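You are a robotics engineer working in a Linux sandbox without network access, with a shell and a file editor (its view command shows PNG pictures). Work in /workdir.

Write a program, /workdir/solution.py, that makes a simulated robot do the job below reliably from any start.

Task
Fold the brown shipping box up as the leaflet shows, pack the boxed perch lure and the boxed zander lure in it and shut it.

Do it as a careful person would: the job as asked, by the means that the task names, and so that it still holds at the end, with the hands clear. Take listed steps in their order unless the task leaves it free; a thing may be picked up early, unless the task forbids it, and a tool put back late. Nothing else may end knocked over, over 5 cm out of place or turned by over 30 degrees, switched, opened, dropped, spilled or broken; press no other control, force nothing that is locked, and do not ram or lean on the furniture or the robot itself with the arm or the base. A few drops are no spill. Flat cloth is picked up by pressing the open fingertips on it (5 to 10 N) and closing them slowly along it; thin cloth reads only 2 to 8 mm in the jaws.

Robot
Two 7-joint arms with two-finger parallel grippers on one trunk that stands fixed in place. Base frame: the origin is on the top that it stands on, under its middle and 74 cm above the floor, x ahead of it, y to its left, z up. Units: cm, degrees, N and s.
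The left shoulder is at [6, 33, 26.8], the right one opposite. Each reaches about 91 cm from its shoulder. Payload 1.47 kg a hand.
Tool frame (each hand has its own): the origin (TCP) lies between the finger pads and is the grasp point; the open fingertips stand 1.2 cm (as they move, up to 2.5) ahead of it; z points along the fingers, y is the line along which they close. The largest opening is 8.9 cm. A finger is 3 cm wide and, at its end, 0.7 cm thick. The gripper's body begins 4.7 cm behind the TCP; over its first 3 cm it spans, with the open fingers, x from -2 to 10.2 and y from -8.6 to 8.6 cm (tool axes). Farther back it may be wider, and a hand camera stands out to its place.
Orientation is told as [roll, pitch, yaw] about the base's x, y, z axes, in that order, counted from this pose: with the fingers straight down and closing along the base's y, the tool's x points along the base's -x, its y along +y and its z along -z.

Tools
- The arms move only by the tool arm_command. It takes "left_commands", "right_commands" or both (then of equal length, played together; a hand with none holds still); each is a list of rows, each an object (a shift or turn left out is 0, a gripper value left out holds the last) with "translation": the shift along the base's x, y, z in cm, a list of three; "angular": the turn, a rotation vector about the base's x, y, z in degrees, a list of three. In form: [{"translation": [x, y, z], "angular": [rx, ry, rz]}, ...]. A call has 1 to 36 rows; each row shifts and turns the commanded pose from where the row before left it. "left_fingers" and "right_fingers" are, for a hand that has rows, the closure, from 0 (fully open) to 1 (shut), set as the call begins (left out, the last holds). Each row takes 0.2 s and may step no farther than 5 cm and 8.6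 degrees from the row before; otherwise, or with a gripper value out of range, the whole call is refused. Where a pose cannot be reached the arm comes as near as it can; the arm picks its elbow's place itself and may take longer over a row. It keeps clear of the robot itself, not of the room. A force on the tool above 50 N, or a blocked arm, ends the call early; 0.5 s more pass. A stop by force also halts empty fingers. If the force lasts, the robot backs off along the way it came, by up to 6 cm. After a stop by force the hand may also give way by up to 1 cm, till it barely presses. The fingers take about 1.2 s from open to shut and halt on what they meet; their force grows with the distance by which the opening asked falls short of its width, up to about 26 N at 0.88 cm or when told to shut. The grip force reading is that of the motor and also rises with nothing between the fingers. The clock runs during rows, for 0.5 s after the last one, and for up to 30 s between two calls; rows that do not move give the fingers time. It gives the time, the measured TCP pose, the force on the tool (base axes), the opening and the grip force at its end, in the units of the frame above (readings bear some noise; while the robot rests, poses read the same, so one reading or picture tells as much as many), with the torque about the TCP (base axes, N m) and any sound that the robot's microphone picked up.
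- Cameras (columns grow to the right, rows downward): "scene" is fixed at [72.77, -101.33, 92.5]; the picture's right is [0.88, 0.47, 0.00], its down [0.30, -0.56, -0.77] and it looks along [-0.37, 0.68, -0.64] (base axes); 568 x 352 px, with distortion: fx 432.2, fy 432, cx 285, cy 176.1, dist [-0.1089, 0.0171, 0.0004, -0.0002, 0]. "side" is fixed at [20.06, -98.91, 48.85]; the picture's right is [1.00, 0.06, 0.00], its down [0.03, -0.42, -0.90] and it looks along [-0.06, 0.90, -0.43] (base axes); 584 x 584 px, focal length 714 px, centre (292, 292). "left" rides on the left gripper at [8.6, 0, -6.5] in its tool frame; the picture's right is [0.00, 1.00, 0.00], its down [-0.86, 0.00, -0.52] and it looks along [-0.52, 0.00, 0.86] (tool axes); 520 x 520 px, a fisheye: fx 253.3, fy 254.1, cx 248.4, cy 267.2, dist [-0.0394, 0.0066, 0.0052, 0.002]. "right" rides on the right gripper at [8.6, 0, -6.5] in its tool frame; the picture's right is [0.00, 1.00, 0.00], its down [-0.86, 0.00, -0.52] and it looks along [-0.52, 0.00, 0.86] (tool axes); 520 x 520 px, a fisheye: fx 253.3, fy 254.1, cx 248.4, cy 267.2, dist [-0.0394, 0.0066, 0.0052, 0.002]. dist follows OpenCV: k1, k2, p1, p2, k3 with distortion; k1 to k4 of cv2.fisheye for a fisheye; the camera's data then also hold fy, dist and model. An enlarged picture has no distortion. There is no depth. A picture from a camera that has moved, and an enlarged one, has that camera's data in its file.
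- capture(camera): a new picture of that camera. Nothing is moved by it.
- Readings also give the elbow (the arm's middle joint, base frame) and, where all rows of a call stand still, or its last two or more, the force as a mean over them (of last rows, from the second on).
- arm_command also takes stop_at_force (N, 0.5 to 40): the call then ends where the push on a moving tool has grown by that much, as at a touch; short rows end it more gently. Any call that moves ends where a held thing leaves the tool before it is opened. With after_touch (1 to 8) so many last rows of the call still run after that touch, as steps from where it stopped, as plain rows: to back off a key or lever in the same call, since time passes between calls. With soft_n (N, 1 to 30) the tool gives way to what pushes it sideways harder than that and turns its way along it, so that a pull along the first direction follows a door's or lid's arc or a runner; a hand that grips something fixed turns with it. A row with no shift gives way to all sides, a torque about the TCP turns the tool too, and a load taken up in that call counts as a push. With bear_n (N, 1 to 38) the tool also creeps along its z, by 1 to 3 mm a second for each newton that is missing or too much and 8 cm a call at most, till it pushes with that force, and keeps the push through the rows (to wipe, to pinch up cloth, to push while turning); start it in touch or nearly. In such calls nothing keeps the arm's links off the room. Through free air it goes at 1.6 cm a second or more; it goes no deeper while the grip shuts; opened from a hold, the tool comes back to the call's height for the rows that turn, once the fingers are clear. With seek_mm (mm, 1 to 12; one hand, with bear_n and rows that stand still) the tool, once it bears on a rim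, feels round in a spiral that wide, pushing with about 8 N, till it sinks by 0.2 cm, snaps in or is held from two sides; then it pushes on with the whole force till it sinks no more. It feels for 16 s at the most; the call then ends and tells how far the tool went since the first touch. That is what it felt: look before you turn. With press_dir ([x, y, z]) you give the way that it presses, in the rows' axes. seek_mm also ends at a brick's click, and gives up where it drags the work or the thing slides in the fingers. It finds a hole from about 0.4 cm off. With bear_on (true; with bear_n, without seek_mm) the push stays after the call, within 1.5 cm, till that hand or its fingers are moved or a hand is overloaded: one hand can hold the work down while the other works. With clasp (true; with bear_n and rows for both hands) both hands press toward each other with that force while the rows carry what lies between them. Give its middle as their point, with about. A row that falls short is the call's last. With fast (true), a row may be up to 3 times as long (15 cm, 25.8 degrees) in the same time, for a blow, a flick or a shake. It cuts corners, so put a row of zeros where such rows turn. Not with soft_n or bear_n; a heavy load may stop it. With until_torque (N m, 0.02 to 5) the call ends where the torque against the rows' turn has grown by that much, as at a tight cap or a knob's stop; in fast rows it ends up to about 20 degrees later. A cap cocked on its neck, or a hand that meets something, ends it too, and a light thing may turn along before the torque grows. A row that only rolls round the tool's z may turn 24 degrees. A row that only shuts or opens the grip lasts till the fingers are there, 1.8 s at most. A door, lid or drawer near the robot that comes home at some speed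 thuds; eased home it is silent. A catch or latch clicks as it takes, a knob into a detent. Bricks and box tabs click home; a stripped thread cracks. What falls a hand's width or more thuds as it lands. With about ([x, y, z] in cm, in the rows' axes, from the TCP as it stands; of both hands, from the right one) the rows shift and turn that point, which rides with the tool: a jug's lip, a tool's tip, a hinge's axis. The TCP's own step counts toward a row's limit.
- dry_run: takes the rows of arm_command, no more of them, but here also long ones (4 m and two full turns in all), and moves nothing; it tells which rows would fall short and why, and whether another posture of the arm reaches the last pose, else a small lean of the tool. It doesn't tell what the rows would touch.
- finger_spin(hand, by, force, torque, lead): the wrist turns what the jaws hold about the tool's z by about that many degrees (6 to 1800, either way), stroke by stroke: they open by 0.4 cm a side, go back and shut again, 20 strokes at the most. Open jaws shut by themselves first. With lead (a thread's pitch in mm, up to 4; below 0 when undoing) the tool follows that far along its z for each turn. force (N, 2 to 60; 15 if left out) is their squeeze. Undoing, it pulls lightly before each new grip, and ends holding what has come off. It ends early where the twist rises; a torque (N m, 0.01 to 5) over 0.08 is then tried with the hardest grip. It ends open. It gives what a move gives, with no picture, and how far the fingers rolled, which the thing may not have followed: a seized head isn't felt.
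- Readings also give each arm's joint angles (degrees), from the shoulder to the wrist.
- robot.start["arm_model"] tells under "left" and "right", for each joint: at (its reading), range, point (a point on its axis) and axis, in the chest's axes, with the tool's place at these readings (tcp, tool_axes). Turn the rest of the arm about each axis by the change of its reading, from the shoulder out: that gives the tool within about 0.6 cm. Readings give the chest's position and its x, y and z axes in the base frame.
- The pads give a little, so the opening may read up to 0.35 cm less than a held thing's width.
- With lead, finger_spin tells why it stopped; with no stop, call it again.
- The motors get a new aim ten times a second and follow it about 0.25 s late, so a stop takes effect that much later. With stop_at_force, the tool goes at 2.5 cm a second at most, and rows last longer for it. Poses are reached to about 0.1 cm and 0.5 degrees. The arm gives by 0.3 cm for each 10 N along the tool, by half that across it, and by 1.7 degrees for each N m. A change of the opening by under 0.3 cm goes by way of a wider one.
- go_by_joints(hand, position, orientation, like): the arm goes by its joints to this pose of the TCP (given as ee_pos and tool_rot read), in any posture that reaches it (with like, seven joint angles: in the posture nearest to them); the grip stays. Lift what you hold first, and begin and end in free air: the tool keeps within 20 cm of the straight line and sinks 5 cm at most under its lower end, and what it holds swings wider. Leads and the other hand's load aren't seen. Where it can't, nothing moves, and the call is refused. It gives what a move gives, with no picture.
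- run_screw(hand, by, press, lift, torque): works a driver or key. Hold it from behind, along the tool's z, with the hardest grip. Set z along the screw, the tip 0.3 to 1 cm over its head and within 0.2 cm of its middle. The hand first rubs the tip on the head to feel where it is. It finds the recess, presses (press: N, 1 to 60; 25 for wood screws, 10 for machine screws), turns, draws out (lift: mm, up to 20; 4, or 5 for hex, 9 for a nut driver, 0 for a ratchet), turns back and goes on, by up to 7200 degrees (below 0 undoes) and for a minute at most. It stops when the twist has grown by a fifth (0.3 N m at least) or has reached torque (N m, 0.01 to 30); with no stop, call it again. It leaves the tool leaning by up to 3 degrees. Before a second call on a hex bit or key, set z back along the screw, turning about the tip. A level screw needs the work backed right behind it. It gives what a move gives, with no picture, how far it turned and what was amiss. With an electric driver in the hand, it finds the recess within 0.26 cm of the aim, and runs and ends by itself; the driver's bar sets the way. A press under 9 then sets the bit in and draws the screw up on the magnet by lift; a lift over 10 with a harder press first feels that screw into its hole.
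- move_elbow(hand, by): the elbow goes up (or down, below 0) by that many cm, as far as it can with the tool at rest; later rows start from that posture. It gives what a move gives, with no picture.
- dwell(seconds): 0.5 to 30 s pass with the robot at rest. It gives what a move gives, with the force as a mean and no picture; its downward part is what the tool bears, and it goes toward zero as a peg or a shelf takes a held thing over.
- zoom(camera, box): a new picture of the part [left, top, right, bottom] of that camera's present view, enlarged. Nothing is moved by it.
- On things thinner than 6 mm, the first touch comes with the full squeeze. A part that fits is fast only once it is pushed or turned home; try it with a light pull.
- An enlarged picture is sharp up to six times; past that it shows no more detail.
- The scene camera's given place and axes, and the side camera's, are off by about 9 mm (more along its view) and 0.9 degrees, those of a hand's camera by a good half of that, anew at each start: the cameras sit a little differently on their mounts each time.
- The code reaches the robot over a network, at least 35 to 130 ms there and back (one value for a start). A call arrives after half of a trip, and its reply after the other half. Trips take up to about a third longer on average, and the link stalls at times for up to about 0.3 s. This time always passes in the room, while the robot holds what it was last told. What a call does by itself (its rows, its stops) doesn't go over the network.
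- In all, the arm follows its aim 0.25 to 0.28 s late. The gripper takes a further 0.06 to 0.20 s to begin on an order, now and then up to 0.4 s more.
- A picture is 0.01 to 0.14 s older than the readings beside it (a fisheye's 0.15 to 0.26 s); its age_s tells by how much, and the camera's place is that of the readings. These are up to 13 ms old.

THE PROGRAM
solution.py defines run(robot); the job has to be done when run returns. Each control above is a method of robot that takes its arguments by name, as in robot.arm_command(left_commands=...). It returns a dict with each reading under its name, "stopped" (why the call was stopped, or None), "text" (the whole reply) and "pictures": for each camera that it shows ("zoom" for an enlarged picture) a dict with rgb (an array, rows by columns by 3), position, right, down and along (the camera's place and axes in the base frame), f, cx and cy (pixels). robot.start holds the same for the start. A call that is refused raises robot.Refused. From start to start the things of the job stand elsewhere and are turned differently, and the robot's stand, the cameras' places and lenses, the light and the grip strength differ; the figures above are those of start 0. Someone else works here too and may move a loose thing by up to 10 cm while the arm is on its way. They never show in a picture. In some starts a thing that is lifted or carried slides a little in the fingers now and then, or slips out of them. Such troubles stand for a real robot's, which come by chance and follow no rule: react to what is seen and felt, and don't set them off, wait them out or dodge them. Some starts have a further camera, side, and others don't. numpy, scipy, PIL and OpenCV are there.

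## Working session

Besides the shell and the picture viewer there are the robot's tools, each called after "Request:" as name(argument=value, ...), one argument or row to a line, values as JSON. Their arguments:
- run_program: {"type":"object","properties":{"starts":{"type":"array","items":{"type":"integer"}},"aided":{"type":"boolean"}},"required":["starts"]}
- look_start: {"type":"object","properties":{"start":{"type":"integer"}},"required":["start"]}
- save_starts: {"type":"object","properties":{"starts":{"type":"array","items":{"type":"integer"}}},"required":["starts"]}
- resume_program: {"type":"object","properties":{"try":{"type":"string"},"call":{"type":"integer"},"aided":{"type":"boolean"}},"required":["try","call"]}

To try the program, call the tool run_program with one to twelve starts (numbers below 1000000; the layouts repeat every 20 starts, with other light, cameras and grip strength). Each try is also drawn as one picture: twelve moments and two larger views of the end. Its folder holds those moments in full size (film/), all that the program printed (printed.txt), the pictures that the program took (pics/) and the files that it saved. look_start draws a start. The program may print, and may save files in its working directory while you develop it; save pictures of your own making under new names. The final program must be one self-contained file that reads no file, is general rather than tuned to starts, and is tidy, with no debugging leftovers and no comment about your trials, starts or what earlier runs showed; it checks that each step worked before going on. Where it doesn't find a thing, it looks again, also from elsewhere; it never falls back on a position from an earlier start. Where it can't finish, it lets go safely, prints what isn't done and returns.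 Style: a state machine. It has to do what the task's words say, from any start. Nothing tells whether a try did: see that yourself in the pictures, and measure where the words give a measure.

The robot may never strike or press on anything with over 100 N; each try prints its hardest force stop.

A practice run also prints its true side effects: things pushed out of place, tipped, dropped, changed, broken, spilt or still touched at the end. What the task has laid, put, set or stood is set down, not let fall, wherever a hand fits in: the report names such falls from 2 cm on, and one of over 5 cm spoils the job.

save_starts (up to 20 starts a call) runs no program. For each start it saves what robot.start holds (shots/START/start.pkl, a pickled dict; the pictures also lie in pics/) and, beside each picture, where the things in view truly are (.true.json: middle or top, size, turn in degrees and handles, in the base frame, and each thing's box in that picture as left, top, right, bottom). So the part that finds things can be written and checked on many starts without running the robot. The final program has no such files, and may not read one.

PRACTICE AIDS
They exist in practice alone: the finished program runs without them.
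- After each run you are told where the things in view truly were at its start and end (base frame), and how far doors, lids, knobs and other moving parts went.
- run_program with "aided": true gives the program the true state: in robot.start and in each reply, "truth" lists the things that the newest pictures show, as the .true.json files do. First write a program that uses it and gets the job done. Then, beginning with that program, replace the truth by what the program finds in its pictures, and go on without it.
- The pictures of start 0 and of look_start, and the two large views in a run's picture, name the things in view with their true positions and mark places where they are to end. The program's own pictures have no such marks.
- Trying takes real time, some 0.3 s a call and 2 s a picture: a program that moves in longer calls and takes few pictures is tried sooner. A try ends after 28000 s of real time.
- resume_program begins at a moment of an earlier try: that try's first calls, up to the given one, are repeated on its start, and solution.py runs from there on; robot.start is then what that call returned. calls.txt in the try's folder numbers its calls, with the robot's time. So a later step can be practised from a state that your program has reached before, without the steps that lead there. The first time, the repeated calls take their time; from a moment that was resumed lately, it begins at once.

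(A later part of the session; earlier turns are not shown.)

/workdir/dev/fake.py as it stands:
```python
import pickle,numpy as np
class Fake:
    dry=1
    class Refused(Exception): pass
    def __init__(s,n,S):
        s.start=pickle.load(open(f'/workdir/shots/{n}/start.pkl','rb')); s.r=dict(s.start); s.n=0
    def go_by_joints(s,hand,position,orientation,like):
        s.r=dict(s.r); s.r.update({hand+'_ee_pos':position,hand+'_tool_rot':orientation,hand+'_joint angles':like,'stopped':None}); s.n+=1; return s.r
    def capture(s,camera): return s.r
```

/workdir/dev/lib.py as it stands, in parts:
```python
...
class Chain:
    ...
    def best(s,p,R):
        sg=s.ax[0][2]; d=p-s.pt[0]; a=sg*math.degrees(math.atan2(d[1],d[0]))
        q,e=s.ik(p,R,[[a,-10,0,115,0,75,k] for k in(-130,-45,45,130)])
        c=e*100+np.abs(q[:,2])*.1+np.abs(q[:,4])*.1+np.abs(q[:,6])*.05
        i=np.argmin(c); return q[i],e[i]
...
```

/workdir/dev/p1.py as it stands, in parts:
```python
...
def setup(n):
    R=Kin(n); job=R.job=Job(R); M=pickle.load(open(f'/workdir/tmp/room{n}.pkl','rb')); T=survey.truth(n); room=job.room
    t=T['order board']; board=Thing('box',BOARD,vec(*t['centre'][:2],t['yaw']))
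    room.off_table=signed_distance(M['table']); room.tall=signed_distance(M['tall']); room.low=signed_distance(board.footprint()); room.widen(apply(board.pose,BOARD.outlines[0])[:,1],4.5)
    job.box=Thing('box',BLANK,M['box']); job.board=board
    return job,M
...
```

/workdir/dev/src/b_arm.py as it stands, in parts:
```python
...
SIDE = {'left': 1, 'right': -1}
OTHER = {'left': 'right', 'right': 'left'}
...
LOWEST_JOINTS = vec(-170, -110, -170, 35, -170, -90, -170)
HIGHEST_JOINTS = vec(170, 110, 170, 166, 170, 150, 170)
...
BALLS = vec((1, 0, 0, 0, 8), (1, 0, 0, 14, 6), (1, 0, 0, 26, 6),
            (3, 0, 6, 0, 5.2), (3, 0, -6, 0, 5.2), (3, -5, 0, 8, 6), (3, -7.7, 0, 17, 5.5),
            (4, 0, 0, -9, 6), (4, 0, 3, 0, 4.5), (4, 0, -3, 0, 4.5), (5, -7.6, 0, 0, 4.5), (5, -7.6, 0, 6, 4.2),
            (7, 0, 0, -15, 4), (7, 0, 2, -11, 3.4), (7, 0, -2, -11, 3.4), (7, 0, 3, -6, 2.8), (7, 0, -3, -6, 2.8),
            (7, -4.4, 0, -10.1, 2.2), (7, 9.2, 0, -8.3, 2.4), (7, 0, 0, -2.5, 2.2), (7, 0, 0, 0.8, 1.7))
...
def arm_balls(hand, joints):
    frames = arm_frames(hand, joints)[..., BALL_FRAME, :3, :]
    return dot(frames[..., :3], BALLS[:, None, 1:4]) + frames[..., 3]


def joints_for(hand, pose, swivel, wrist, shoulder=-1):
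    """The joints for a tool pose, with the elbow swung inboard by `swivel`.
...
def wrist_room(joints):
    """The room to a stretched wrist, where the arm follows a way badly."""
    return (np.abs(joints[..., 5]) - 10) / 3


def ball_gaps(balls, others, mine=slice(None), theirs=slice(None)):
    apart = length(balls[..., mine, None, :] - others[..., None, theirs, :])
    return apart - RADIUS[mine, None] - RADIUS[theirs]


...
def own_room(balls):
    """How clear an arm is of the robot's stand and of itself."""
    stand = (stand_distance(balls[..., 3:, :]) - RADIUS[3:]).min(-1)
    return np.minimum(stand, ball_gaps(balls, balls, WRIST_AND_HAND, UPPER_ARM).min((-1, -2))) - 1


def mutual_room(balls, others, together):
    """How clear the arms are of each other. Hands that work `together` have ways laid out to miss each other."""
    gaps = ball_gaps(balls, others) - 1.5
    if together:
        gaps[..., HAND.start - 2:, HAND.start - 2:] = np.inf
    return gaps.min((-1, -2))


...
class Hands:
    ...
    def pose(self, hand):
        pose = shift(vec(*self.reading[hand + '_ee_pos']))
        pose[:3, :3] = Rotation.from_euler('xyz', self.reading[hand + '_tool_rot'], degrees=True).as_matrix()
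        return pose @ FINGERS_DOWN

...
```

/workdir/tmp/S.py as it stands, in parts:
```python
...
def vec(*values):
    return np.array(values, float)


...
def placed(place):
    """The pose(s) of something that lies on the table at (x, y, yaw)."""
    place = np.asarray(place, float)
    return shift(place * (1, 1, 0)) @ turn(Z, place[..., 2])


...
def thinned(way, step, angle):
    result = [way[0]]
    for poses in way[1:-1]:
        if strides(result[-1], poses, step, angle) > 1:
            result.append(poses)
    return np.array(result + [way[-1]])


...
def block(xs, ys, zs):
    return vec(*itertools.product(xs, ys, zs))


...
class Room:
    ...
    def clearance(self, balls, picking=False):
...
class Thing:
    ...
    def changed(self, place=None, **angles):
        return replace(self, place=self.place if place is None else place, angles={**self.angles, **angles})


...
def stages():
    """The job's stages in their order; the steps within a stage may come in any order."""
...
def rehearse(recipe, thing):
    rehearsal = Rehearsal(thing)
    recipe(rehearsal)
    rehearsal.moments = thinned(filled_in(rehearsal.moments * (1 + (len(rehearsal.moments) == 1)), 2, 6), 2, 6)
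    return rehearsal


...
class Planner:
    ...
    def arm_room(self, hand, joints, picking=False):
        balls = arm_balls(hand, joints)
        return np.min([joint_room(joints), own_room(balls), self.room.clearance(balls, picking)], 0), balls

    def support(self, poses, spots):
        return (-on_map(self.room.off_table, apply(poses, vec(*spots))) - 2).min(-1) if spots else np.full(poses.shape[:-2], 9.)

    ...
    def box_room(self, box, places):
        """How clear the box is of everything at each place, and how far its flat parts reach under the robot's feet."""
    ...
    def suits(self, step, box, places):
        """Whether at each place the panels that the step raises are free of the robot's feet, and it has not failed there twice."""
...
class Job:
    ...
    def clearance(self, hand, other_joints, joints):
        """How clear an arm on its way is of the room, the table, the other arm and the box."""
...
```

```bash
cd /workdir; cat dev/p3.py dev/p4.py dev/dry.py dev/p1.py dev/offline.py
```

```text
from p1 import *
def show(job,M,boxes,name='/workdir/tmp/a.png',extra=None):
    im=np.full(MAP_SHAPE+(3,),40,'u1'); im[job.room.off_table<0]=110; im[job.room.tall<0]=(60,60,220); im[job.room.low<0]=(220,120,60); im[job.planner.posts<0]=230
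    if extra is not None:
        for p in extra: im[tuple((np.round(p[:2])-MAP_CORNER).astype(int))]=(0,255,0)
    s=4; im=cv2.resize(im,None,fx=s,fy=s,interpolation=cv2.INTER_NEAREST)
    for b,col in zip(boxes,((0,255,255),(255,0,255),(255,255,0))):
        for f,o in zip(b.frames(),BLANK.outlines): cv2.polylines(im,[np.round((apply(f,o)[:,:2]-MAP_CORNER+.5)[:,::-1]*s).astype(np.int32)],True,col)
    return np.ascontiguousarray(im[15*s:110*s,20*s:165*s][::-1,::-1])
if __name__=='__main__':
    ims=[]
    for n in map(int,sys.argv[1:]):
        job,M=setup(n); P=job.planner; box=job.box
        places=box.place+block(np.arange(-9,40,3),np.arange(-36,37,3),[0]); room,under=P.box_room(box,places)
        print(n,'start',P.box_room(box,box.place[None]),(room>0).sum())
        g=P.gains(stages()[:1],box,places)
        im=show(job,M,[box],extra=places[room>0])
        for p,k in zip(places,g):
            if k>0: cv2.circle(im,(int((74.5-p[1])*4),int((64.5-p[0])*4)),4,(0,0,255) if k<1.2 else (255,255,255))
        cv2.putText(im,str(n),(5,20),0,.7,(255,255,255),2); ims.append(im)
    while len(ims)%2: ims.append(ims[0]*0)
    cv2.imwrite('/workdir/tmp/a.png',np.vstack([np.hstack(ims[i:i+2]) for i in range(0,len(ims),2)]))
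"""gripper-gripper and gripper-box clearances of every recipe, from fine point clouds"""
from dry import *
def cloud(o):
    P=[]; t=tip_ahead(o)-2.42
    def cub(x0,x1,y0,y1,z0,z1): P.append(block(*[np.linspace(a,b,max(2,int(abs(b-a)/.45)+1)) for a,b in((x0,x1),(y0,y1),(z0,z1))]))
    for z in np.arange(-15.3,-4.6,.5): k=(z+15.3)/10.6; cub(-3.7+1.4*k,3.7-1.4*k,-4.7-.4*k,4.7+.4*k,z,z+.01)
    cub(-3.7,3.7,-3.7,3.7,-25,-15.3); cub(-5.6,-3.3,-1.3,1.3,-12,-8.3); cub(7.5,10.9,-1.3,1.3,-10,-6.6)
    n=len(np.concatenate(P))
    for s in(1,-1):
        cub(-.8,.8,s*(o/2+.6),s*(o/2+1.35),-2.2+t,1.65+t)
        for k in np.linspace(0,1,8): cub(-.8,.8,s*(o/2+1.4+3.7*k-.5),s*(o/2+1.4+3.7*k),-1.7-1.9*k+t,-4.5)
        cub(-1.55,1.55,s*o/2,s*(o/2+.68),-1.5+t,2.42+t)
    return np.concatenate(P),n
box=Thing('box',BLANK,np.zeros(3))
for stage in stages():
    after=box.changed(**{k:v for st in stage for k,v in st.leaves.items()})
    for st in stage:
        for i,r in enumerate(st.recipes):
            R=rehearse(r,box); M=R.moments; out=''
            C=[cloud(4.8 if o is None else o) for o in R.openings[:M.shape[1]]]
            if M.shape[1]>1:
                tree=cKDTree(C[1][0]); d=[tree.query(apply(np.linalg.inv(m[1])@m[0],C[0][0][::3]))[0].min() for m in M]; out=f'hands {min(d):.1f}@{np.argmin(d)}/{len(M)}'
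            pts,own=BLANK.surface(after.angles if len(stage)>1 else box.angles,.4); names=np.array(BLANK.names)[own]
            keep=(pts[:,2]>1)&~np.isin(names,list(st.leaves)); 
            if keep.any():
              for k in range(M.shape[1]):
                tree=cKDTree(pts[keep]); q=[tree.query(apply(m[k],C[k][0])) for m in M]; j=np.argmin([a[0].min() for a in q]); p=q[j][0].argmin()
                out+=f' | {"WH"[k]} box {q[j][0][p]-.15:.1f}@{j} {names[keep][q[j][1][p]]} {C[k][0][p]}'
            print(st.name.ljust(28),i,out)
    box=after
"""kinematic dry run of the whole job with oracle eyes"""
import os; os.environ['OMP_NUM_THREADS']=os.environ['OPENBLAS_NUM_THREADS']='1'
from offline import *
np.set_printoptions(precision=1,suppress=True,linewidth=160)
class Kin:
    class Refused(Exception): pass
    def __init__(s,n):
        s.start=pickle.load(open(f'/workdir/shots/{n}/start.pkl','rb')); s.q={h:vec(*s.start[h+'_joint angles']) for h in SIDE}
        s.cmd={h:tool_pose(h,s.q[h]) for h in SIDE}; s.o={h:8.9 for h in SIDE}; s.f={h:0 for h in SIDE}; s.t=0; s.job=None; s.worst={}; s.start=s.reply(); s.calls=0
    def reply(s,text=''):
        r={'stopped':None,'text':text,'clock':s.t}
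        for h in SIDE:
            r[h+'_ee_pos']=position(s.cmd[h]); r[h+'_tool_rot']=Rotation.from_matrix((s.cmd[h]@FINGERS_DOWN)[:3,:3]).as_euler('xyz',degrees=True)
            r[h+'_joint angles']=s.q[h]; r[h+'_opening']=s.o[h]; r[h+'_force']=[0,0,s.f[h]]
        return r
    def watch(s,together):
        b={h:arm_balls(h,s.q[h]) for h in SIDE}
        v={'mutual':mutual_room(b['left'],b['right'],together)}
        for k,f in(('own',lambda h:own_room(b[h])),('room',lambda h:s.job.room.clearance(b[h],True)),('joint',lambda h:joint_room(s.q[h]))): v[k]=min(f(h) for h in SIDE)
        for k in v:
            if s.t>15 and v[k]<s.worst.get(k,(9,))[0]: s.worst[k]=(round(float(v[k]),1),s.job.step.name if s.job.step else '-',together)
    def arm_command(s,**k):
        rows={h:k[h+'_commands'] for h in SIDE if h+'_commands' in k}; s.calls+=1
        for h in rows:
            s.f[h]=k.get('bear_n',0)
            if h+'_fingers' in k:
                w=8.9*(1-k[h+'_fingers']); s.o[h]=4.7 if w==0 and abs(s.o[h]-6.8)<.01 else w
        n=len(next(iter(rows.values()))); assert 0<n<=36
        for i in range(n):
            for h in rows:
                t,a=vec(*rows[h][i]['translation']),vec(*rows[h][i].get('angular',[0,0,0])); assert length(t)<=5 and length(a)<=8.6
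                if length(t)+length(a)==0: continue
                s.cmd[h]=moved(s.cmd[h],t,a); q=follow(h,s.q[h][None],[s.cmd[h]])[0,0]
                if q[0]==180 or joint_room(q)<-1.5: print('   SHORT',h,s.q[h],q,t,a,i,n); s.cmd[h]=tool_pose(h,s.q[h]); return s.reply('out of reach')
                s.q[h]=q
            s.t+=max(.2,length(t)/2.5 if 'stop_at_force' in k else 0)
            if i%3==0: s.watch(True)
        s.t+=.7; return s.reply()
    def go_by_joints(s,hand,position,orientation,like):
        pose=shift(vec(*position)); pose[:3,:3]=Rotation.from_euler('xyz',orientation,degrees=True).as_matrix(); s.cmd[hand]=pose@FINGERS_DOWN; s.calls+=1
        q=follow(hand,vec(*like)[None],[s.cmd[hand]])[0,0]; s.t+=1+abs(q-s.q[hand]).max()/60
        for s.q[hand] in np.linspace(s.q[hand],q,12): s.watch(False)
        s.f[hand]=0; return s.reply()
    def dwell(s,seconds): s.t+=seconds; s.calls+=1; return s.reply()
def dry(n):
    R=Kin(n); job=R.job=Job(R); M=pickle.load(open(f'/workdir/tmp/room{n}.pkl','rb')); T=survey.truth(n); e=job.eyes; pics=[0]
    def look(*c): R.t+=.5; pics[0]+=len(c) or 2; return []
    def search(thing,P,allowed=True):
        if thing.shape is CARD: t=T[f'boxed {thing.name} lure']; return thing.changed(vec(*t['centre'][:2],t['yaw']))
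        if thing.shape is BOARD: t=T['order board']; return thing.changed(vec(*t['centre'][:2],t['yaw']))
        return thing.changed(M['box'])
    def chart(room,eyes,P,box,board):
        room.off_table=signed_distance(M['table']); room.tall=signed_distance(M['tall']); room.low=signed_distance(board.footprint()); room.widen(apply(board.pose,BOARD.outlines[0])[:,1],4.5)
    e.look=look; e.search=search; e.learn_table_colour=lambda P:0; e.fit=e.measure=lambda t,*a,**k:t; e.quality=lambda *a:(1,100); S.chart=chart
    play=job.play; t0=time.process_time(); log=[]
    def logged(plan,thing):
        if plan: 
            f=getattr(plan.recipe,'func',plan.recipe).__name__
            log.append((f"{f.split('_')[0].upper()}" if f in('slide_box','drag_blank') else ''.join(w[0] for w in job.step.name.split()[2:]) if f!='pick_case' else 'pick')+':'+plan.hands[0][0]+'!'*int(sum(j[5]<0 for j in plan.joints)))
        play(plan,thing)
    job.play=logged; rel=job.relocate
    def relocate():
        r=rel(); log[-1]+=str(tuple(np.round(wrap(job.box.place)).astype(int).tolist())).replace(' ',''); return r
    job.relocate=relocate
    S.print=lambda *a:None if str(a[0]).startswith('Done') else log.append('<<'+str(a[0])+'>>')
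    job.run()
    print(n,f'cpu {time.process_time()-t0:.0f}s robot {R.t:.0f}s calls {R.calls} pics {pics[0]}',' '.join(log),'\n    ',{k:v for k,v in R.worst.items() if v[0]<-.3},flush=True)
    return job
if __name__=='__main__':
    for n in map(int,sys.argv[1:]): dry(n)
from dry import *
def setup(n):
    R=Kin(n); job=R.job=Job(R); M=pickle.load(open(f'/workdir/tmp/room{n}.pkl','rb')); T=survey.truth(n); room=job.room
    t=T['order board']; board=Thing('box',BOARD,vec(*t['centre'][:2],t['yaw']))
    room.off_table=signed_distance(M['table']); room.tall=signed_distance(M['tall']); room.low=signed_distance(board.footprint()); room.widen(apply(board.pose,BOARD.outlines[0])[:,1],4.5)
    job.box=Thing('box',BLANK,M['box']); job.board=board
    return job,M
if __name__=='__main__':
    job,M=setup(15); job.room.low[:]=100
    for z in(0.3,12):
      for ang in(-90,-50,-20):
        for sw in(0,20,35,50,65):
            r=np.arange(16,50,.5); d=vec(*cos_sin(ang),0)
            P=shift(SHOULDER['left']*(1,1,0)+r[:,None]*d)@finger(z*Z,-d if 0 else np.cross(Z,d))
            q=joints_for('left',P,sw,1); b=arm_balls('left',q)
            f=lambda v:r[np.argmax(v>0)] if (v>0).any() else -1
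            print(z,ang,sw,'joint',f(joint_room(q)),'self',f(ball_gaps(b,b,WRIST_AND_HAND,UPPER_ARM).min((-1,-2))-1),'own',f(own_room(b)),'room',f(job.room.clearance(b)),q[28])
import sys,json,glob,pickle,time,importlib,numpy as np,cv2
sys.path.insert(0,'/workdir/dev')
import survey
src='\n\n'.join(open(f).read() for f in sorted(glob.glob('/workdir/dev/src/*.py')))
open('/workdir/tmp/S.py','w').write(src); sys.path.insert(0,'/workdir/tmp')
import S
from S import *
from fake import Fake
def survey_setup(n):
    """pictures of the survey run with a stand-in for the readings"""
    R=Fake(n,S); hands=Hands(R); room=Room(hands); eyes=Eyes(hands,room)
    P=[(k,p) for k,p in survey.pics(n) if not k.startswith('000')]
    out=[]
    for i,(pt,d,lean) in enumerate((((33,19,29),(1,0,0),0),((30,15,29),(-.9,-.44,0),-28))):
        r=dict(R.start)
        for h in SIDE:
            pose=finger(vec(*pt)*(1,SIDE[h],1),unit(vec(*d)*(1,SIDE[h],1)),lean)
            r[h+'_ee_pos']=position(pose); r[h+'_tool_rot']=Rotation.from_matrix((pose@FINGERS_DOWN)[:3,:3]).as_euler('xyz',degrees=True); r[h+'_joint angles']=joints_for(h,pose,35,1)
        hands.reading=r
        for k,p in P[2*i:2*i+2]: out.append(Picture(p,k[4:],hands,eyes))
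    eyes.learn_table_colour(out)
    return hands,room,eyes,out
def draw(picture,things,s=1):
    im=np.clip(np.asarray(picture.shot['rgb'])[:,:,::-1]*1.4,0,255).astype('u1'); im[picture.clear==0]//=2; im[picture.clear==0,0]+=60
    im=cv2.resize(im,None,fx=s,fy=s,interpolation=cv2.INTER_CUBIC)
    for t in things:
        e=Edges(t,picture,0.35); a=e.agreement()
        for p,k,o in zip(e.pixels+e.rim[:,None]*e.normals,a,e.outward):
            cv2.circle(im,tuple(np.round((p+.5)*s-.5).astype(int).tolist()),1,((0,255,0) if o else (255,255,0)) if k>0 else (0,0,255),-1)
    return im
def true_box(T):
    b=T['brown shipping box']; c=vec(*b['centre'][:2]); yaw=b['yaw']; num=den=0
    for name,(u,v) in {'left side':(-12.45,0),'right side':(12.45,0),'inner wall':(0,-16.45),'lid':(0,18.9),'lid flap':(0,27.7)}.items():
        t=T.get('brown shipping box '+name)
        if t and t['centre'][2]<0.3:
            d=vec(*t['centre'][:2])-c; w=u*u+v*v; num+=w*wrap(math.degrees(math.atan2(d[1],d[0])-math.atan2(v,u))-yaw); den+=w
    return vec(*c,yaw+(num/den if den else 0))
```

View /workdir/tmp/a.png

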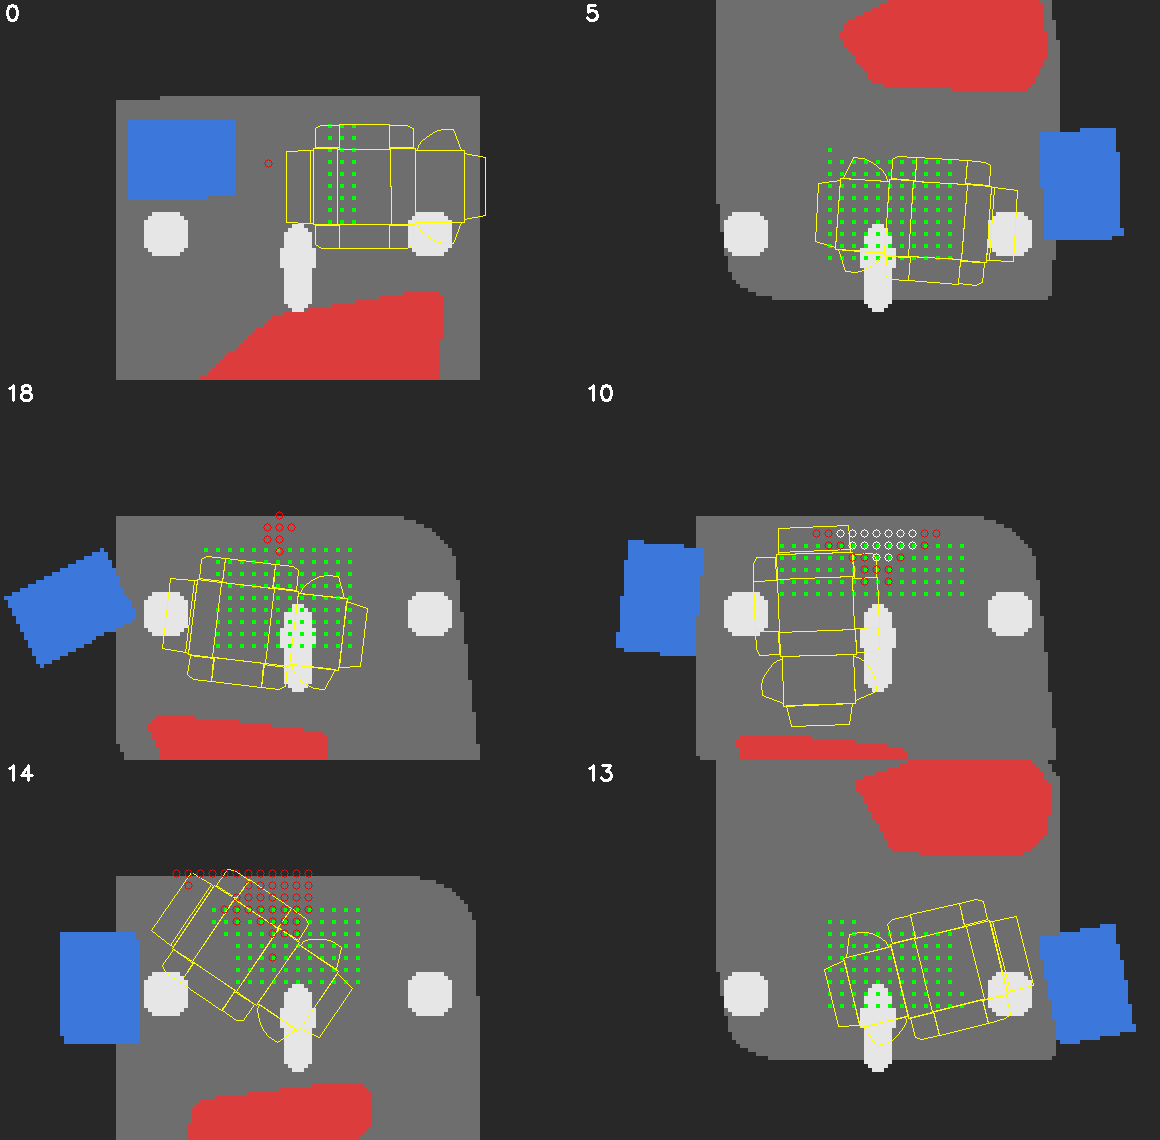

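```bash
cd /workdir/dev; cat > p5.py <<'E'
from p1 import *
def why(job,recipe,box,worker,sw=35,wr=(1,1)):
    R=rehearse(recipe,box); M=box.pose@thinned(R.moments,6,20); out=''; B=[]
    for k,h in enumerate((worker,OTHER[worker])[:M.shape[1]]):
        q=joints_for(h,M[:,k],sw,wr[k]); b=arm_balls(h,q); B.append(b)
        jr=np.minimum(q-LOWEST_JOINTS,HIGHEST_JOINTS-q).min(0)/3
        out+=f' | {h} j{jr.argmin()+1} {jr.min():.1f} own {own_room(b).min():.1f} room {job.room.clearance(b).min():.1f} wr {wrist_room(q).min():.0f} jump {np.abs(np.diff(q,axis=0)).max():.0f}'
    if len(B)>1:
        g=ball_gaps(*B)-1.5; g[...,10:,10:]=np.inf; i=np.unravel_index(g.argmin(),g.shape); out+=f' | mutual {g.min():.1f} {i[1]},{i[2]}'
    return out+f' sup {job.planner.support(box.pose,R.spots):.1f}'
if __name__=='__main__':
  for n,place,k in((0,(24,-11,180),1),(5,(18,-3,-4),0),(18,(18,0,173),1)):
    job,M=setup(n); box=job.box.changed(vec(*place)); print(n,place,job.room.span)
    for i,r in enumerate(stages()[0][k].recipes):
        for w in SIDE:
            for sw in(20,35,50): print(i,sw,why(job,r,box,w,sw))
E
python3 p5.py
```

```text
0 (24, -11, 180) [-45.   47.2]
0 20  | left j3 8.1 own 3.7 room 13.3 wr 12 jump 15 | right j4 -3.0 own 1.8 room -9.7 wr 4 jump 27 | mutual 3.3 9,10 sup 19.5
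0 35  | left j3 14.1 own -0.4 room 9.0 wr 15 jump 15 | right j4 -2.4 own 2.2 room -7.6 wr 7 jump 31 | mutual 1.6 7,10 sup 19.5
0 50  | left j2 17.6 own -3.2 room 3.8 wr 18 jump 14 | right j4 -1.8 own 2.7 room -5.1 wr 11 jump 27 | mutual -0.8 7,10 sup 19.5
0 20  | right j4 5.9 own 7.5 room 4.4 wr 9 jump 39 | left j4 11.0 own -2.5 room 9.5 wr 7 jump 24 | mutual 1.7 7,10 sup 19.5
0 35  | right j4 6.5 own 2.0 room 2.8 wr 12 jump 26 | left j4 11.7 own -5.9 room 4.8 wr 9 jump 16 | mutual -1.4 6,10 sup 19.5
0 50  | right j4 7.1 own -1.9 room 0.4 wr 16 jump 20 | left j7 9.6 own -8.0 room 0.9 wr 13 jump 13 | mutual -4.7 3,7 sup 19.5
1 20  | left j3 8.1 own 3.7 room 13.3 wr 12 jump 15 | right j4 -1.6 own 3.7 room -5.4 wr 5 jump 30 | mutual -0.9 9,10 sup 17.0
1 35  | left j3 14.1 own -0.4 room 9.0 wr 15 jump 15 | right j4 -0.9 own 4.3 room -2.3 wr 8 jump 30 | mutual -1.4 9,10 sup 17.0
1 50  | left j2 17.6 own -3.2 room 3.8 wr 18 jump 14 | right j4 -0.3 own 4.8 room -3.0 wr 13 jump 25 | mutual -3.5 7,10 sup 17.0
1 20  | right j4 5.9 own 7.5 room 4.4 wr 9 jump 39 | left j4 11.9 own -0.6 room 10.3 wr 8 jump 22 | mutual -2.6 7,10 sup 17.0
1 35  | right j4 6.5 own 2.0 room 2.8 wr 12 jump 26 | left j4 12.6 own -5.2 room 6.5 wr 10 jump 15 | mutual -4.9 7,10 sup 17.0
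1 50  | right j4 7.1 own -1.9 room 0.4 wr 16 jump 20 | left j4 13.2 own -7.9 room 2.9 wr 14 jump 12 | mutual -6.2 7,10 sup 17.0
2 20  | left j3 8.1 own 3.7 room 13.3 wr 12 jump 15 | right j4 -1.6 own 3.7 room -5.4 wr 5 jump 30 | mutual -0.9 9,10 sup 17.0
2 35  | left j3 14.1 own -0.4 room 9.0 wr 15 jump 15 | right j4 -0.9 own 4.3 room -2.3 wr 8 jump 30 | mutual -1.4 9,10 sup 17.0
2 50  | left j2 17.6 own -3.2 room 3.8 wr 18 jump 14 | right j4 -0.3 own 4.8 room -3.0 wr 13 jump 25 | mutual -3.5 7,10 sup 17.0
2 20  | right j4 5.9 own 7.5 room 4.4 wr 9 jump 39 | left j7 6.4 own -0.6 room 10.3 wr 8 jump 22 | mutual -2.6 7,10 sup 17.0
2 35  | right j4 6.5 own 2.0 room 2.8 wr 12 jump 26 | left j7 10.4 own -5.2 room 6.5 wr 10 jump 15 | mutual -4.9 7,10 sup 17.0
2 50  | right j4 7.1 own -1.9 room 0.4 wr 16 jump 20 | left j4 13.2 own -7.9 room 2.9 wr 14 jump 12 | mutual -6.2 7,10 sup 17.0
5 (18, -3, -4) [-67.1  45. ]
0 20  | left j4 10.6 own 4.9 room -7.1 wr 10 jump 25 | right j4 1.6 own -4.7 room 8.0 wr 5 jump 36 | mutual 3.0 9,10 sup 21.5
0 35  | left j4 11.2 own 1.1 room -7.1 wr 13 jump 20 | right j4 2.4 own -4.7 room 1.7 wr 8 jump 27 | mutual 0.9 7,10 sup 21.5
0 50  | left j4 11.7 own -2.0 room -7.1 wr 17 jump 17 | right j4 3.0 own -4.7 room -2.9 wr 12 jump 21 | mutual -2.5 6,10 sup 21.5
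0 20  | right j4 6.4 own 7.2 room -7.1 wr 9 jump 35 | left j4 4.6 own -4.7 room -0.4 wr 5 jump 39 | mutual 3.0 8,10 sup 21.5
0 35  | right j4 7.0 own 3.4 room -7.1 wr 12 jump 24 | left j4 5.4 own -5.5 room 0.4 wr 8 jump 25 | mutual 1.1 7,10 sup 21.5
0 50  | right j4 7.6 own -0.6 room -7.1 wr 16 jump 19 | left j4 6.0 own -6.8 room -2.6 wr 12 jump 18 | mutual -2.4 6,10 sup 21.5
1 20  | left j4 10.6 own 4.9 room -7.1 wr 10 jump 25 | right j4 2.0 own 0.1 room 7.8 wr 6 jump 37 | mutual -1.3 9,10 sup 24.0
1 35  | left j4 11.2 own 1.1 room -7.1 wr 13 jump 20 | right j4 2.8 own -0.5 room 2.2 wr 9 jump 27 | mutual -2.4 7,10 sup 24.0
1 50  | left j4 11.7 own -2.0 room -7.1 wr 17 jump 17 | right j4 3.4 own -1.5 room -2.3 wr 13 jump 20 | mutual -5.2 6,10 sup 24.0
1 20  | right j4 6.4 own 7.2 room -7.1 wr 9 jump 35 | left j4 5.4 own -1.2 room 1.3 wr 6 jump 39 | mutual -1.3 8,10 sup 24.0
1 35  | right j4 7.0 own 3.4 room -7.1 wr 12 jump 24 | left j4 6.1 own -2.7 room 2.9 wr 9 jump 24 | mutual -2.2 7,10 sup 24.0
1 50  | right j4 7.6 own -0.6 room -7.1 wr 16 jump 19 | left j4 6.7 own -3.7 room -1.5 wr 13 jump 17 | mutual -5.3 6,10 sup 24.0
2 20  | left j4 10.6 own 4.9 room -7.1 wr 10 jump 25 | right j4 2.0 own 0.1 room 7.8 wr 6 jump 37 | mutual -1.3 9,10 sup 24.0
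2 35  | left j4 11.2 own 1.1 room -7.1 wr 13 jump 20 | right j4 2.8 own -0.5 room 2.2 wr 9 jump 27 | mutual -2.4 7,10 sup 24.0
2 50  | left j4 11.7 own -2.0 room -7.1 wr 17 jump 17 | right j4 3.4 own -1.5 room -2.3 wr 13 jump 20 | mutual -5.2 6,10 sup 24.0
2 20  | right j4 6.4 own 7.2 room -7.1 wr 9 jump 35 | left j4 5.4 own -1.2 room 1.3 wr 6 jump 39 | mutual -1.3 8,10 sup 24.0
2 35  | right j4 7.0 own 3.4 room -7.1 wr 12 jump 24 | left j4 6.1 own -2.7 room 2.9 wr 9 jump 24 | mutual -2.2 7,10 sup 24.0
2 50  | right j4 7.6 own -0.6 room -7.1 wr 16 jump 19 | left j4 6.7 own -3.7 room -1.5 wr 13 jump 17 | mutual -5.3 6,10 sup 24.0
18 (18, 0, 173) [-45.   77.4]
0 20  | left j4 9.1 own 5.5 room 14.4 wr 10 jump 29 | right j4 3.9 own -4.6 room -1.2 wr 6 jump 37 | mutual 2.8 9,10 sup 15.5
0 35  | left j4 9.8 own 2.1 room 10.4 wr 13 jump 22 | right j4 4.7 own -4.6 room -0.4 wr 8 jump 25 | mutual 0.3 7,10 sup 15.5
0 50  | left j4 10.3 own -1.8 room 6.2 wr 16 jump 18 | right j4 5.3 own -5.7 room -2.7 wr 12 jump 18 | mutual -3.7 6,10 sup 15.5
0 20  | right j4 7.6 own 6.7 room 8.0 wr 9 jump 30 | left j4 2.4 own -4.6 room 8.0 wr 4 jump 39 | mutual 3.3 8,10 sup 15.5
0 35  | right j4 8.3 own 3.0 room 9.8 wr 12 jump 22 | left j4 3.1 own -4.6 room 1.7 wr 8 jump 28 | mutual 1.9 7,10 sup 15.5
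0 50  | right j4 8.8 own -1.0 room 6.5 wr 16 jump 18 | left j4 3.7 own -4.6 room -2.9 wr 12 jump 21 | mutual -0.8 6,10 sup 15.5
1 20  | left j4 9.1 own 5.5 room 14.4 wr 10 jump 29 | right j7 2.4 own -0.4 room -0.2 wr 6 jump 38 | mutual -1.4 9,10 sup 13.0
1 35  | left j4 9.8 own 2.1 room 10.4 wr 13 jump 22 | right j4 4.9 own -2.1 room 1.5 wr 9 jump 25 | mutual -3.4 7,10 sup 13.0
1 50  | left j4 10.3 own -1.8 room 6.2 wr 16 jump 18 | right j4 5.5 own -3.0 room -1.8 wr 13 jump 18 | mutual -6.2 6,10 sup 13.0
1 20  | right j4 7.6 own 6.7 room 8.0 wr 9 jump 30 | left j4 3.3 own -0.3 room 8.1 wr 5 jump 40 | mutual -1.0 8,10 sup 13.0
1 35  | right j4 8.3 own 3.0 room 9.8 wr 12 jump 22 | left j4 4.0 own -1.7 room 2.4 wr 9 jump 26 | mutual -1.5 8,10 sup 13.0
1 50  | right j4 8.8 own -1.0 room 6.5 wr 16 jump 18 | left j4 4.6 own -2.5 room -2.0 wr 13 jump 19 | mutual -3.8 6,10 sup 13.0
2 20  | left j4 9.1 own 5.5 room 14.4 wr 10 jump 29 | right j4 4.1 own -0.4 room -0.2 wr 6 jump 38 | mutual -1.4 9,10 sup 13.0
2 35  | left j4 9.8 own 2.1 room 10.4 wr 13 jump 22 | right j4 4.9 own -2.1 room 1.5 wr 9 jump 25 | mutual -3.4 7,10 sup 13.0
2 50  | left j4 10.3 own -1.8 room 6.2 wr 16 jump 18 | right j4 5.5 own -3.0 room -1.8 wr 13 jump 18 | mutual -6.2 6,10 sup 13.0
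2 20  | right j4 7.6 own 6.7 room 8.0 wr 9 jump 30 | left j4 3.3 own -0.3 room 8.1 wr 5 jump 40 | mutual -1.0 8,10 sup 13.0
2 35  | right j4 8.3 own 3.0 room 9.8 wr 12 jump 22 | left j4 4.0 own -1.7 room 2.4 wr 9 jump 26 | mutual -1.5 8,10 sup 13.0
2 50  | right j4 8.8 own -1.0 room 6.5 wr 16 jump 18 | left j4 4.6 own -2.5 room -2.0 wr 13 jump 19 | mutual -3.8 6,10 sup 13.0
```

```bash
cd /workdir/dev; (timeout 560 python3 dry.py 10 14 18 19 17 > ../tmp/d1.txt 2>&1 &) ; timeout 560 python3 dry.py 2 3 8 16 4 > ../tmp/d2.txt 2>&1; sleep 5; cat ../tmp/d1.txt ../tmp/d2.txt
```

```text
10 cpu 184s robot 691s calls 242 pics 82 DRAG:l!(14,6,92) DRAG:l!(20,0,92) rs:l! ls:r!! rfei:l!! lfei:r!! SLIDE:l(20,-3,-58) lbei:l! rbei:r SLIDE:r(23,-9,12) fw:r! SLIDE:r!(14,-15,-48) rw:r! f:l! SLIDE:r!(17,-15,-78) SLIDE:l(20,6,-158) lw:l!! <<Cannot go on: there is no place for the box where the arms can do the next step.>> <<Not done: raise the back wall; pack the perch lure; pack the zander lure; shut the lid.>> 
     {}
2 cpu 152s robot 685s calls 238 pics 81 ls:r! SLIDE:r!(39,-6,73) rs:l rfei:l lfei:r SLIDE:r(33,-3,-97) rbei:r SLIDE:l(36,-3,143) lbei:r fw:l! SLIDE:l(21,-12,-67) rw:r lw:l f:l SLIDE:r(30,-12,-77) bw:l! <<Cannot go on: no hand reaches the perch lure.>> <<Not done: pack the perch lure; pack the zander lure; shut the lid.>> 
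     {}
3 cpu 9s robot 16s calls 5 pics 4 <<Cannot go on: there is no place for the box where the arms can do the next step.>> <<Not done: raise the right side; raise the left side; fold the right front ear in; fold the right back ear in; fold the left front ear in; fold the left back ear in; fold the front wall; crease the right wing; crease the left wing; crease the flap; raise the back wall; pack the perch lure; pack the zander lure; shut the lid.>> 
     {}
8 cpu 8s robot 16s calls 5 pics 4 <<Cannot go on: there is no place for the box where the arms can do the next step.>> <<Not done: raise the right side; raise the left side; fold the right front ear in; fold the right back ear in; fold the left front ear in; fold the left back ear in; fold the front wall; crease the right wing; crease the left wing; crease the flap; raise the back wall; pack the perch lure; pack the zander lure; shut the lid.>> 
     {}
16 cpu 6s robot 15s calls 5 pics 4 <<Cannot go on: there is no place for the box where the arms can do the next step.>> <<Not done: raise the right side; raise the left side; fold the right front ear in; fold the right back ear in; fold the left front ear in; fold the left back ear in; fold the front wall; crease the right wing; crease the left wing; crease the flap; raise the back wall; pack the perch lure; pack the zander lure; shut the lid.>> 
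     {}
4 cpu 128s robot 829s calls 295 pics 99 rs:l! ls:r! SLIDE:r(35,-9,89) rfei:l lfei:r SLIDE:r(35,-6,-101) lbei:l rbei:r SLIDE:r(38,-18,29) fw:r! rw:l! f:l!! lw:r!! SLIDE:l(29,-9,-81) bw:l! pick:l! pl:l pick:l zl:l SLIDE:l(35,-6,-151) l:r <<The box is folded, packed and shut.>> 
     {}
```

```bash
cd /workdir/dev; pkill -f dry.py; cat > p6.py <<'E'
"""feasible volume of each recipe over a grid of places"""
from p1 import *
GRID=block(np.arange(12,43,3),np.arange(-24,25,3),np.arange(0,360,15))
def tracks(P,hand,way,poses,options):
    out=[]
    for sw,wr in options:
        live=np.arange(len(poses)); room=np.full(len(poses),3.); balls=np.zeros((len(poses),len(way),len(BALLS),3),'f4'); before=None
        for m,pose in enumerate(way):
            if m and np.allclose(pose,way[m-1]): balls[live,m]=balls[live,m-1]; continue
            q=joints_for(hand,poses[live]@pose,sw,wr); r,b=P.arm_room(hand,q); r=np.minimum(r,wrist_room(q))
            if before is not None: r[(np.abs(q-before)>90).any(1)]=-1
            room[live]=np.minimum(room[live],r); balls[live,m]=b; k=room[live]>0; live,before=live[k],q[k]
        out.append((room,balls,wr))
    return out
def volume(P,recipe,box,places,options):
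    R=rehearse(recipe,box); M=thinned(R.moments,6,20); poses=placed(places); best=np.zeros((2,len(places))); sup=P.support(poses,R.spots)
    for w in SIDE:
        a=np.flatnonzero(sup>0); A=tracks(P,w,M[:,0],poses[a],options); k=np.max([t[0] for t in A],0)>0
        if M.shape[1]==1:
            for r,b,wr in A: best[int(wr<0),a]=np.maximum(best[int(wr<0),a],r)
            continue
        a=a[k]; B=tracks(P,OTHER[w],M[:,1],poses[a],options)
        for (r,b,wr),(r2,b2,wr2) in itertools.product(A,B):
            f=int(min(wr,wr2)<0); room=np.minimum(np.minimum(r[k],r2),sup[a]); l=np.flatnonzero(room>best[f,a])
            if len(l): best[f,a[l]]=np.maximum(best[f,a[l]],np.minimum(room[l],mutual_room(b[k][l],b2[l],True).min(1)))
    return best
def table(n,options,span=None,only=None):
    job,M=setup(n); P=job.planner; box=job.box
    if span: job.room.span=vec(*span)
    res={}
    for stage in stages():
        room,under=P.box_room(box,GRID)
        for st in stage:
            if only and not any(o in st.name for o in only): continue
            pl=GRID[(room>0)&P.suits(st,box,GRID)]
            V=np.array([volume(P,r,box,pl,options) for r in st.recipes])>0.7
            res[st.name]=f'{len(pl):4d}:{V[:,0].any(0).sum():3d}/{V.any((0,1)).sum():3d} '+','.join(str(v.any(0).sum()) for v in V)
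        box=box.changed(**{k:v for st in stage for k,v in st.leaves.items()})
    return res
if __name__=='__main__':
    only=['right side','right front','right back','front wall','right wing','flap','back wall','perch','zander','lid']
    for n in map(int,sys.argv[1:]):
        t0=time.time()
        T=[table(n,[(35,1),(35,-1)],None,only),table(n,[(s,w) for s in(20,35,50) for w in(1,-1)],None,only),table(n,[(s,w) for s in(-10,5,20,35) for w in(1,-1)],(-99,99),only)]
        print('layout',n,f'{time.time()-t0:.0f}s')
        for k in T[0]: print('  ',k.ljust(28),' | '.join(t[k].ljust(28) for t in T),flush=True)
E
(timeout 560 python3 p6.py 18 3 > ../tmp/d1.txt 2>&1 &) ; timeout 560 python3 p6.py 13 14 > ../tmp/d2.txt 2>&1; sleep 8; cat ../tmp/d1.txt ../tmp/d2.txt
```

```text
layout 18 80s
   raise the right side          864: 14/129 98,66,54        |  864: 23/217 156,135,123     |  888: 80/326 211,216,200    
   fold the right front ear in   515:  1/ 41 41,2            |  515:  5/ 73 68,15           |  544:  5/ 87 76,27          
   fold the right back ear in    518:  0/ 11 11,0            |  518:  1/ 23 19,4            |  544:  1/ 34 25,9           
   fold the front wall           507:  1/ 43 23,21           |  507:  1/ 84 53,39           |  550:  4/140 84,80          
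   crease the right wing         634:  3/ 26 17,17,18        |  634: 10/ 56 38,39,42        |  656: 39/ 72 53,44,46       
   crease the flap               595:  8/ 86 61,61           |  595: 26/126 85,92           |  643: 30/180 125,125        
   raise the back wall           404:  0/  0 0,0             |  404:  0/  3 1,2             |  409:  0/  6 3,3            
   pack the perch lure           426: 79/342 282,282         |  426:142/381 340,340         |  426:339/411 380,380        
   pack the zander lure          426: 72/340 277,277         |  426:146/384 341,341         |  426:369/417 392,392        
   shut the lid                  426:  0/  0 0               |  426:  0/  0 0               |  426:  0/  0 0              
layout 3 102s
   raise the right side          598: 30/109 78,90,59        |  598: 64/205 156,181,155     |  688:119/334 283,280,243    
   fold the right front ear in   554: 27/ 49 48,23           |  554: 41/ 94 92,49           |  657: 46/118 109,60         
   fold the right back ear in    562: 10/ 43 43,6            |  562: 22/ 87 78,44           |  662: 24/120 104,71         
   fold the front wall           464:  0/ 32 24,9            |  464:  0/ 77 66,26           |  587: 46/230 191,110        
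   crease the right wing         728: 29/ 74 61,38,48        |  728: 59/123 102,97,100      |  803:108/164 143,128,132    
   crease the flap               598: 38/ 97 68,82           |  598:100/162 126,147         |  713:177/314 268,271        
   raise the back wall           598:  0/  5 0,5             |  598:  0/ 50 3,47            |  633: 23/ 85 11,74          
   pack the perch lure           729:320/680 616,602         |  729:452/701 657,661         |  740:678/731 717,707        
   pack the zander lure          729:335/670 619,592         |  729:456/694 663,651         |  740:679/733 718,707        
   shut the lid                  729:  2/  3 3               |  729:  3/  3 3               |  740: 40/ 56 56             
layout 13 97s
   raise the right side          909:  1/ 57 33,19,28        |  909: 16/138 84,85,105       | 1143:149/382 298,247,283    
   fold the right front ear in   746:  0/ 16 11,5            |  746:  5/ 38 30,18           |  900: 30/116 78,76          
   fold the right back ear in    742:  0/  0 0,0             |  742:  0/  0 0,0             |  893: 24/ 30 24,20          
   fold the front wall           806:  1/ 65 60,7            |  806: 13/132 106,45          |  980:117/280 215,145        
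   crease the right wing        1165: 15/ 27 26,13,16        | 1165: 21/ 49 41,21,30        | 1376: 78/171 135,72,111     
   crease the flap               971: 23/111 85,77           |  971:126/252 202,177         | 1161:310/538 454,433        
   raise the back wall           958:  0/  0 0,0             |  958:  0/  0 0,0             | 1031: 16/ 21 14,7           
   pack the perch lure          1249:590/1116 937,994        | 1249:797/1182 1069,1082      | 1273:1155/1246 1168,1178    
   pack the zander lure         1249:570/1077 885,959        | 1249:786/1165 1037,1064      | 1273:1168/1249 1167,1179    
   shut the lid                 1249:  1/  1 1               | 1249:  1/  1 1               | 1273: 63/ 70 70             
layout 14 130s
   raise the right side         1254: 47/285 222,171,161     | 1254: 90/474 368,342,331     | 1304:209/625 482,452,435    
   fold the right front ear in   927: 24/ 86 81,23           |  927: 51/172 157,74          |  990: 55/199 174,95         
   fold the right back ear in    939:  4/ 49 46,11           |  939: 19/108 87,39           |  999: 27/134 107,49         
   fold the front wall           874:  1/126 68,63           |  874: 20/233 149,122         |  956: 38/358 248,224        
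   crease the right wing        1114: 16/ 59 43,36,43        | 1114: 34/136 105,81,93       | 1161: 98/184 150,102,120    
   crease the flap              1003: 58/184 148,148         | 1003:125/291 236,239         | 1082:178/402 327,337        
   raise the back wall           808:  0/  1 1,0             |  808:  0/ 37 16,21           |  827:  8/ 62 30,32          
   pack the perch lure           895:293/804 699,696         |  895:446/849 788,786         |  900:794/884 849,852        
   pack the zander lure          895:296/795 699,697         |  895:456/847 791,790         |  900:804/888 854,859        
   shut the lid                  895:  6/ 10 10              |  895:  6/ 10 10              |  900: 16/ 26 26             
```

```bash
cd /workdir; python3 - <<'E'
import cv2,glob,numpy as np
ims=[]
for n in range(20):
    f=glob.glob(f'shots/{n}/pics/*scene.png')[0]; im=cv2.resize(cv2.imread(f),(400,248),interpolation=cv2.INTER_AREA); cv2.putText(im,str(n),(5,22),0,.8,(0,0,255),2); ims.append(im)
cv2.imwrite('tmp/a.png',np.vstack([np.hstack(ims[i:i+4]) for i in range(0,20,4)]))
E
```

```text
(no output)
```

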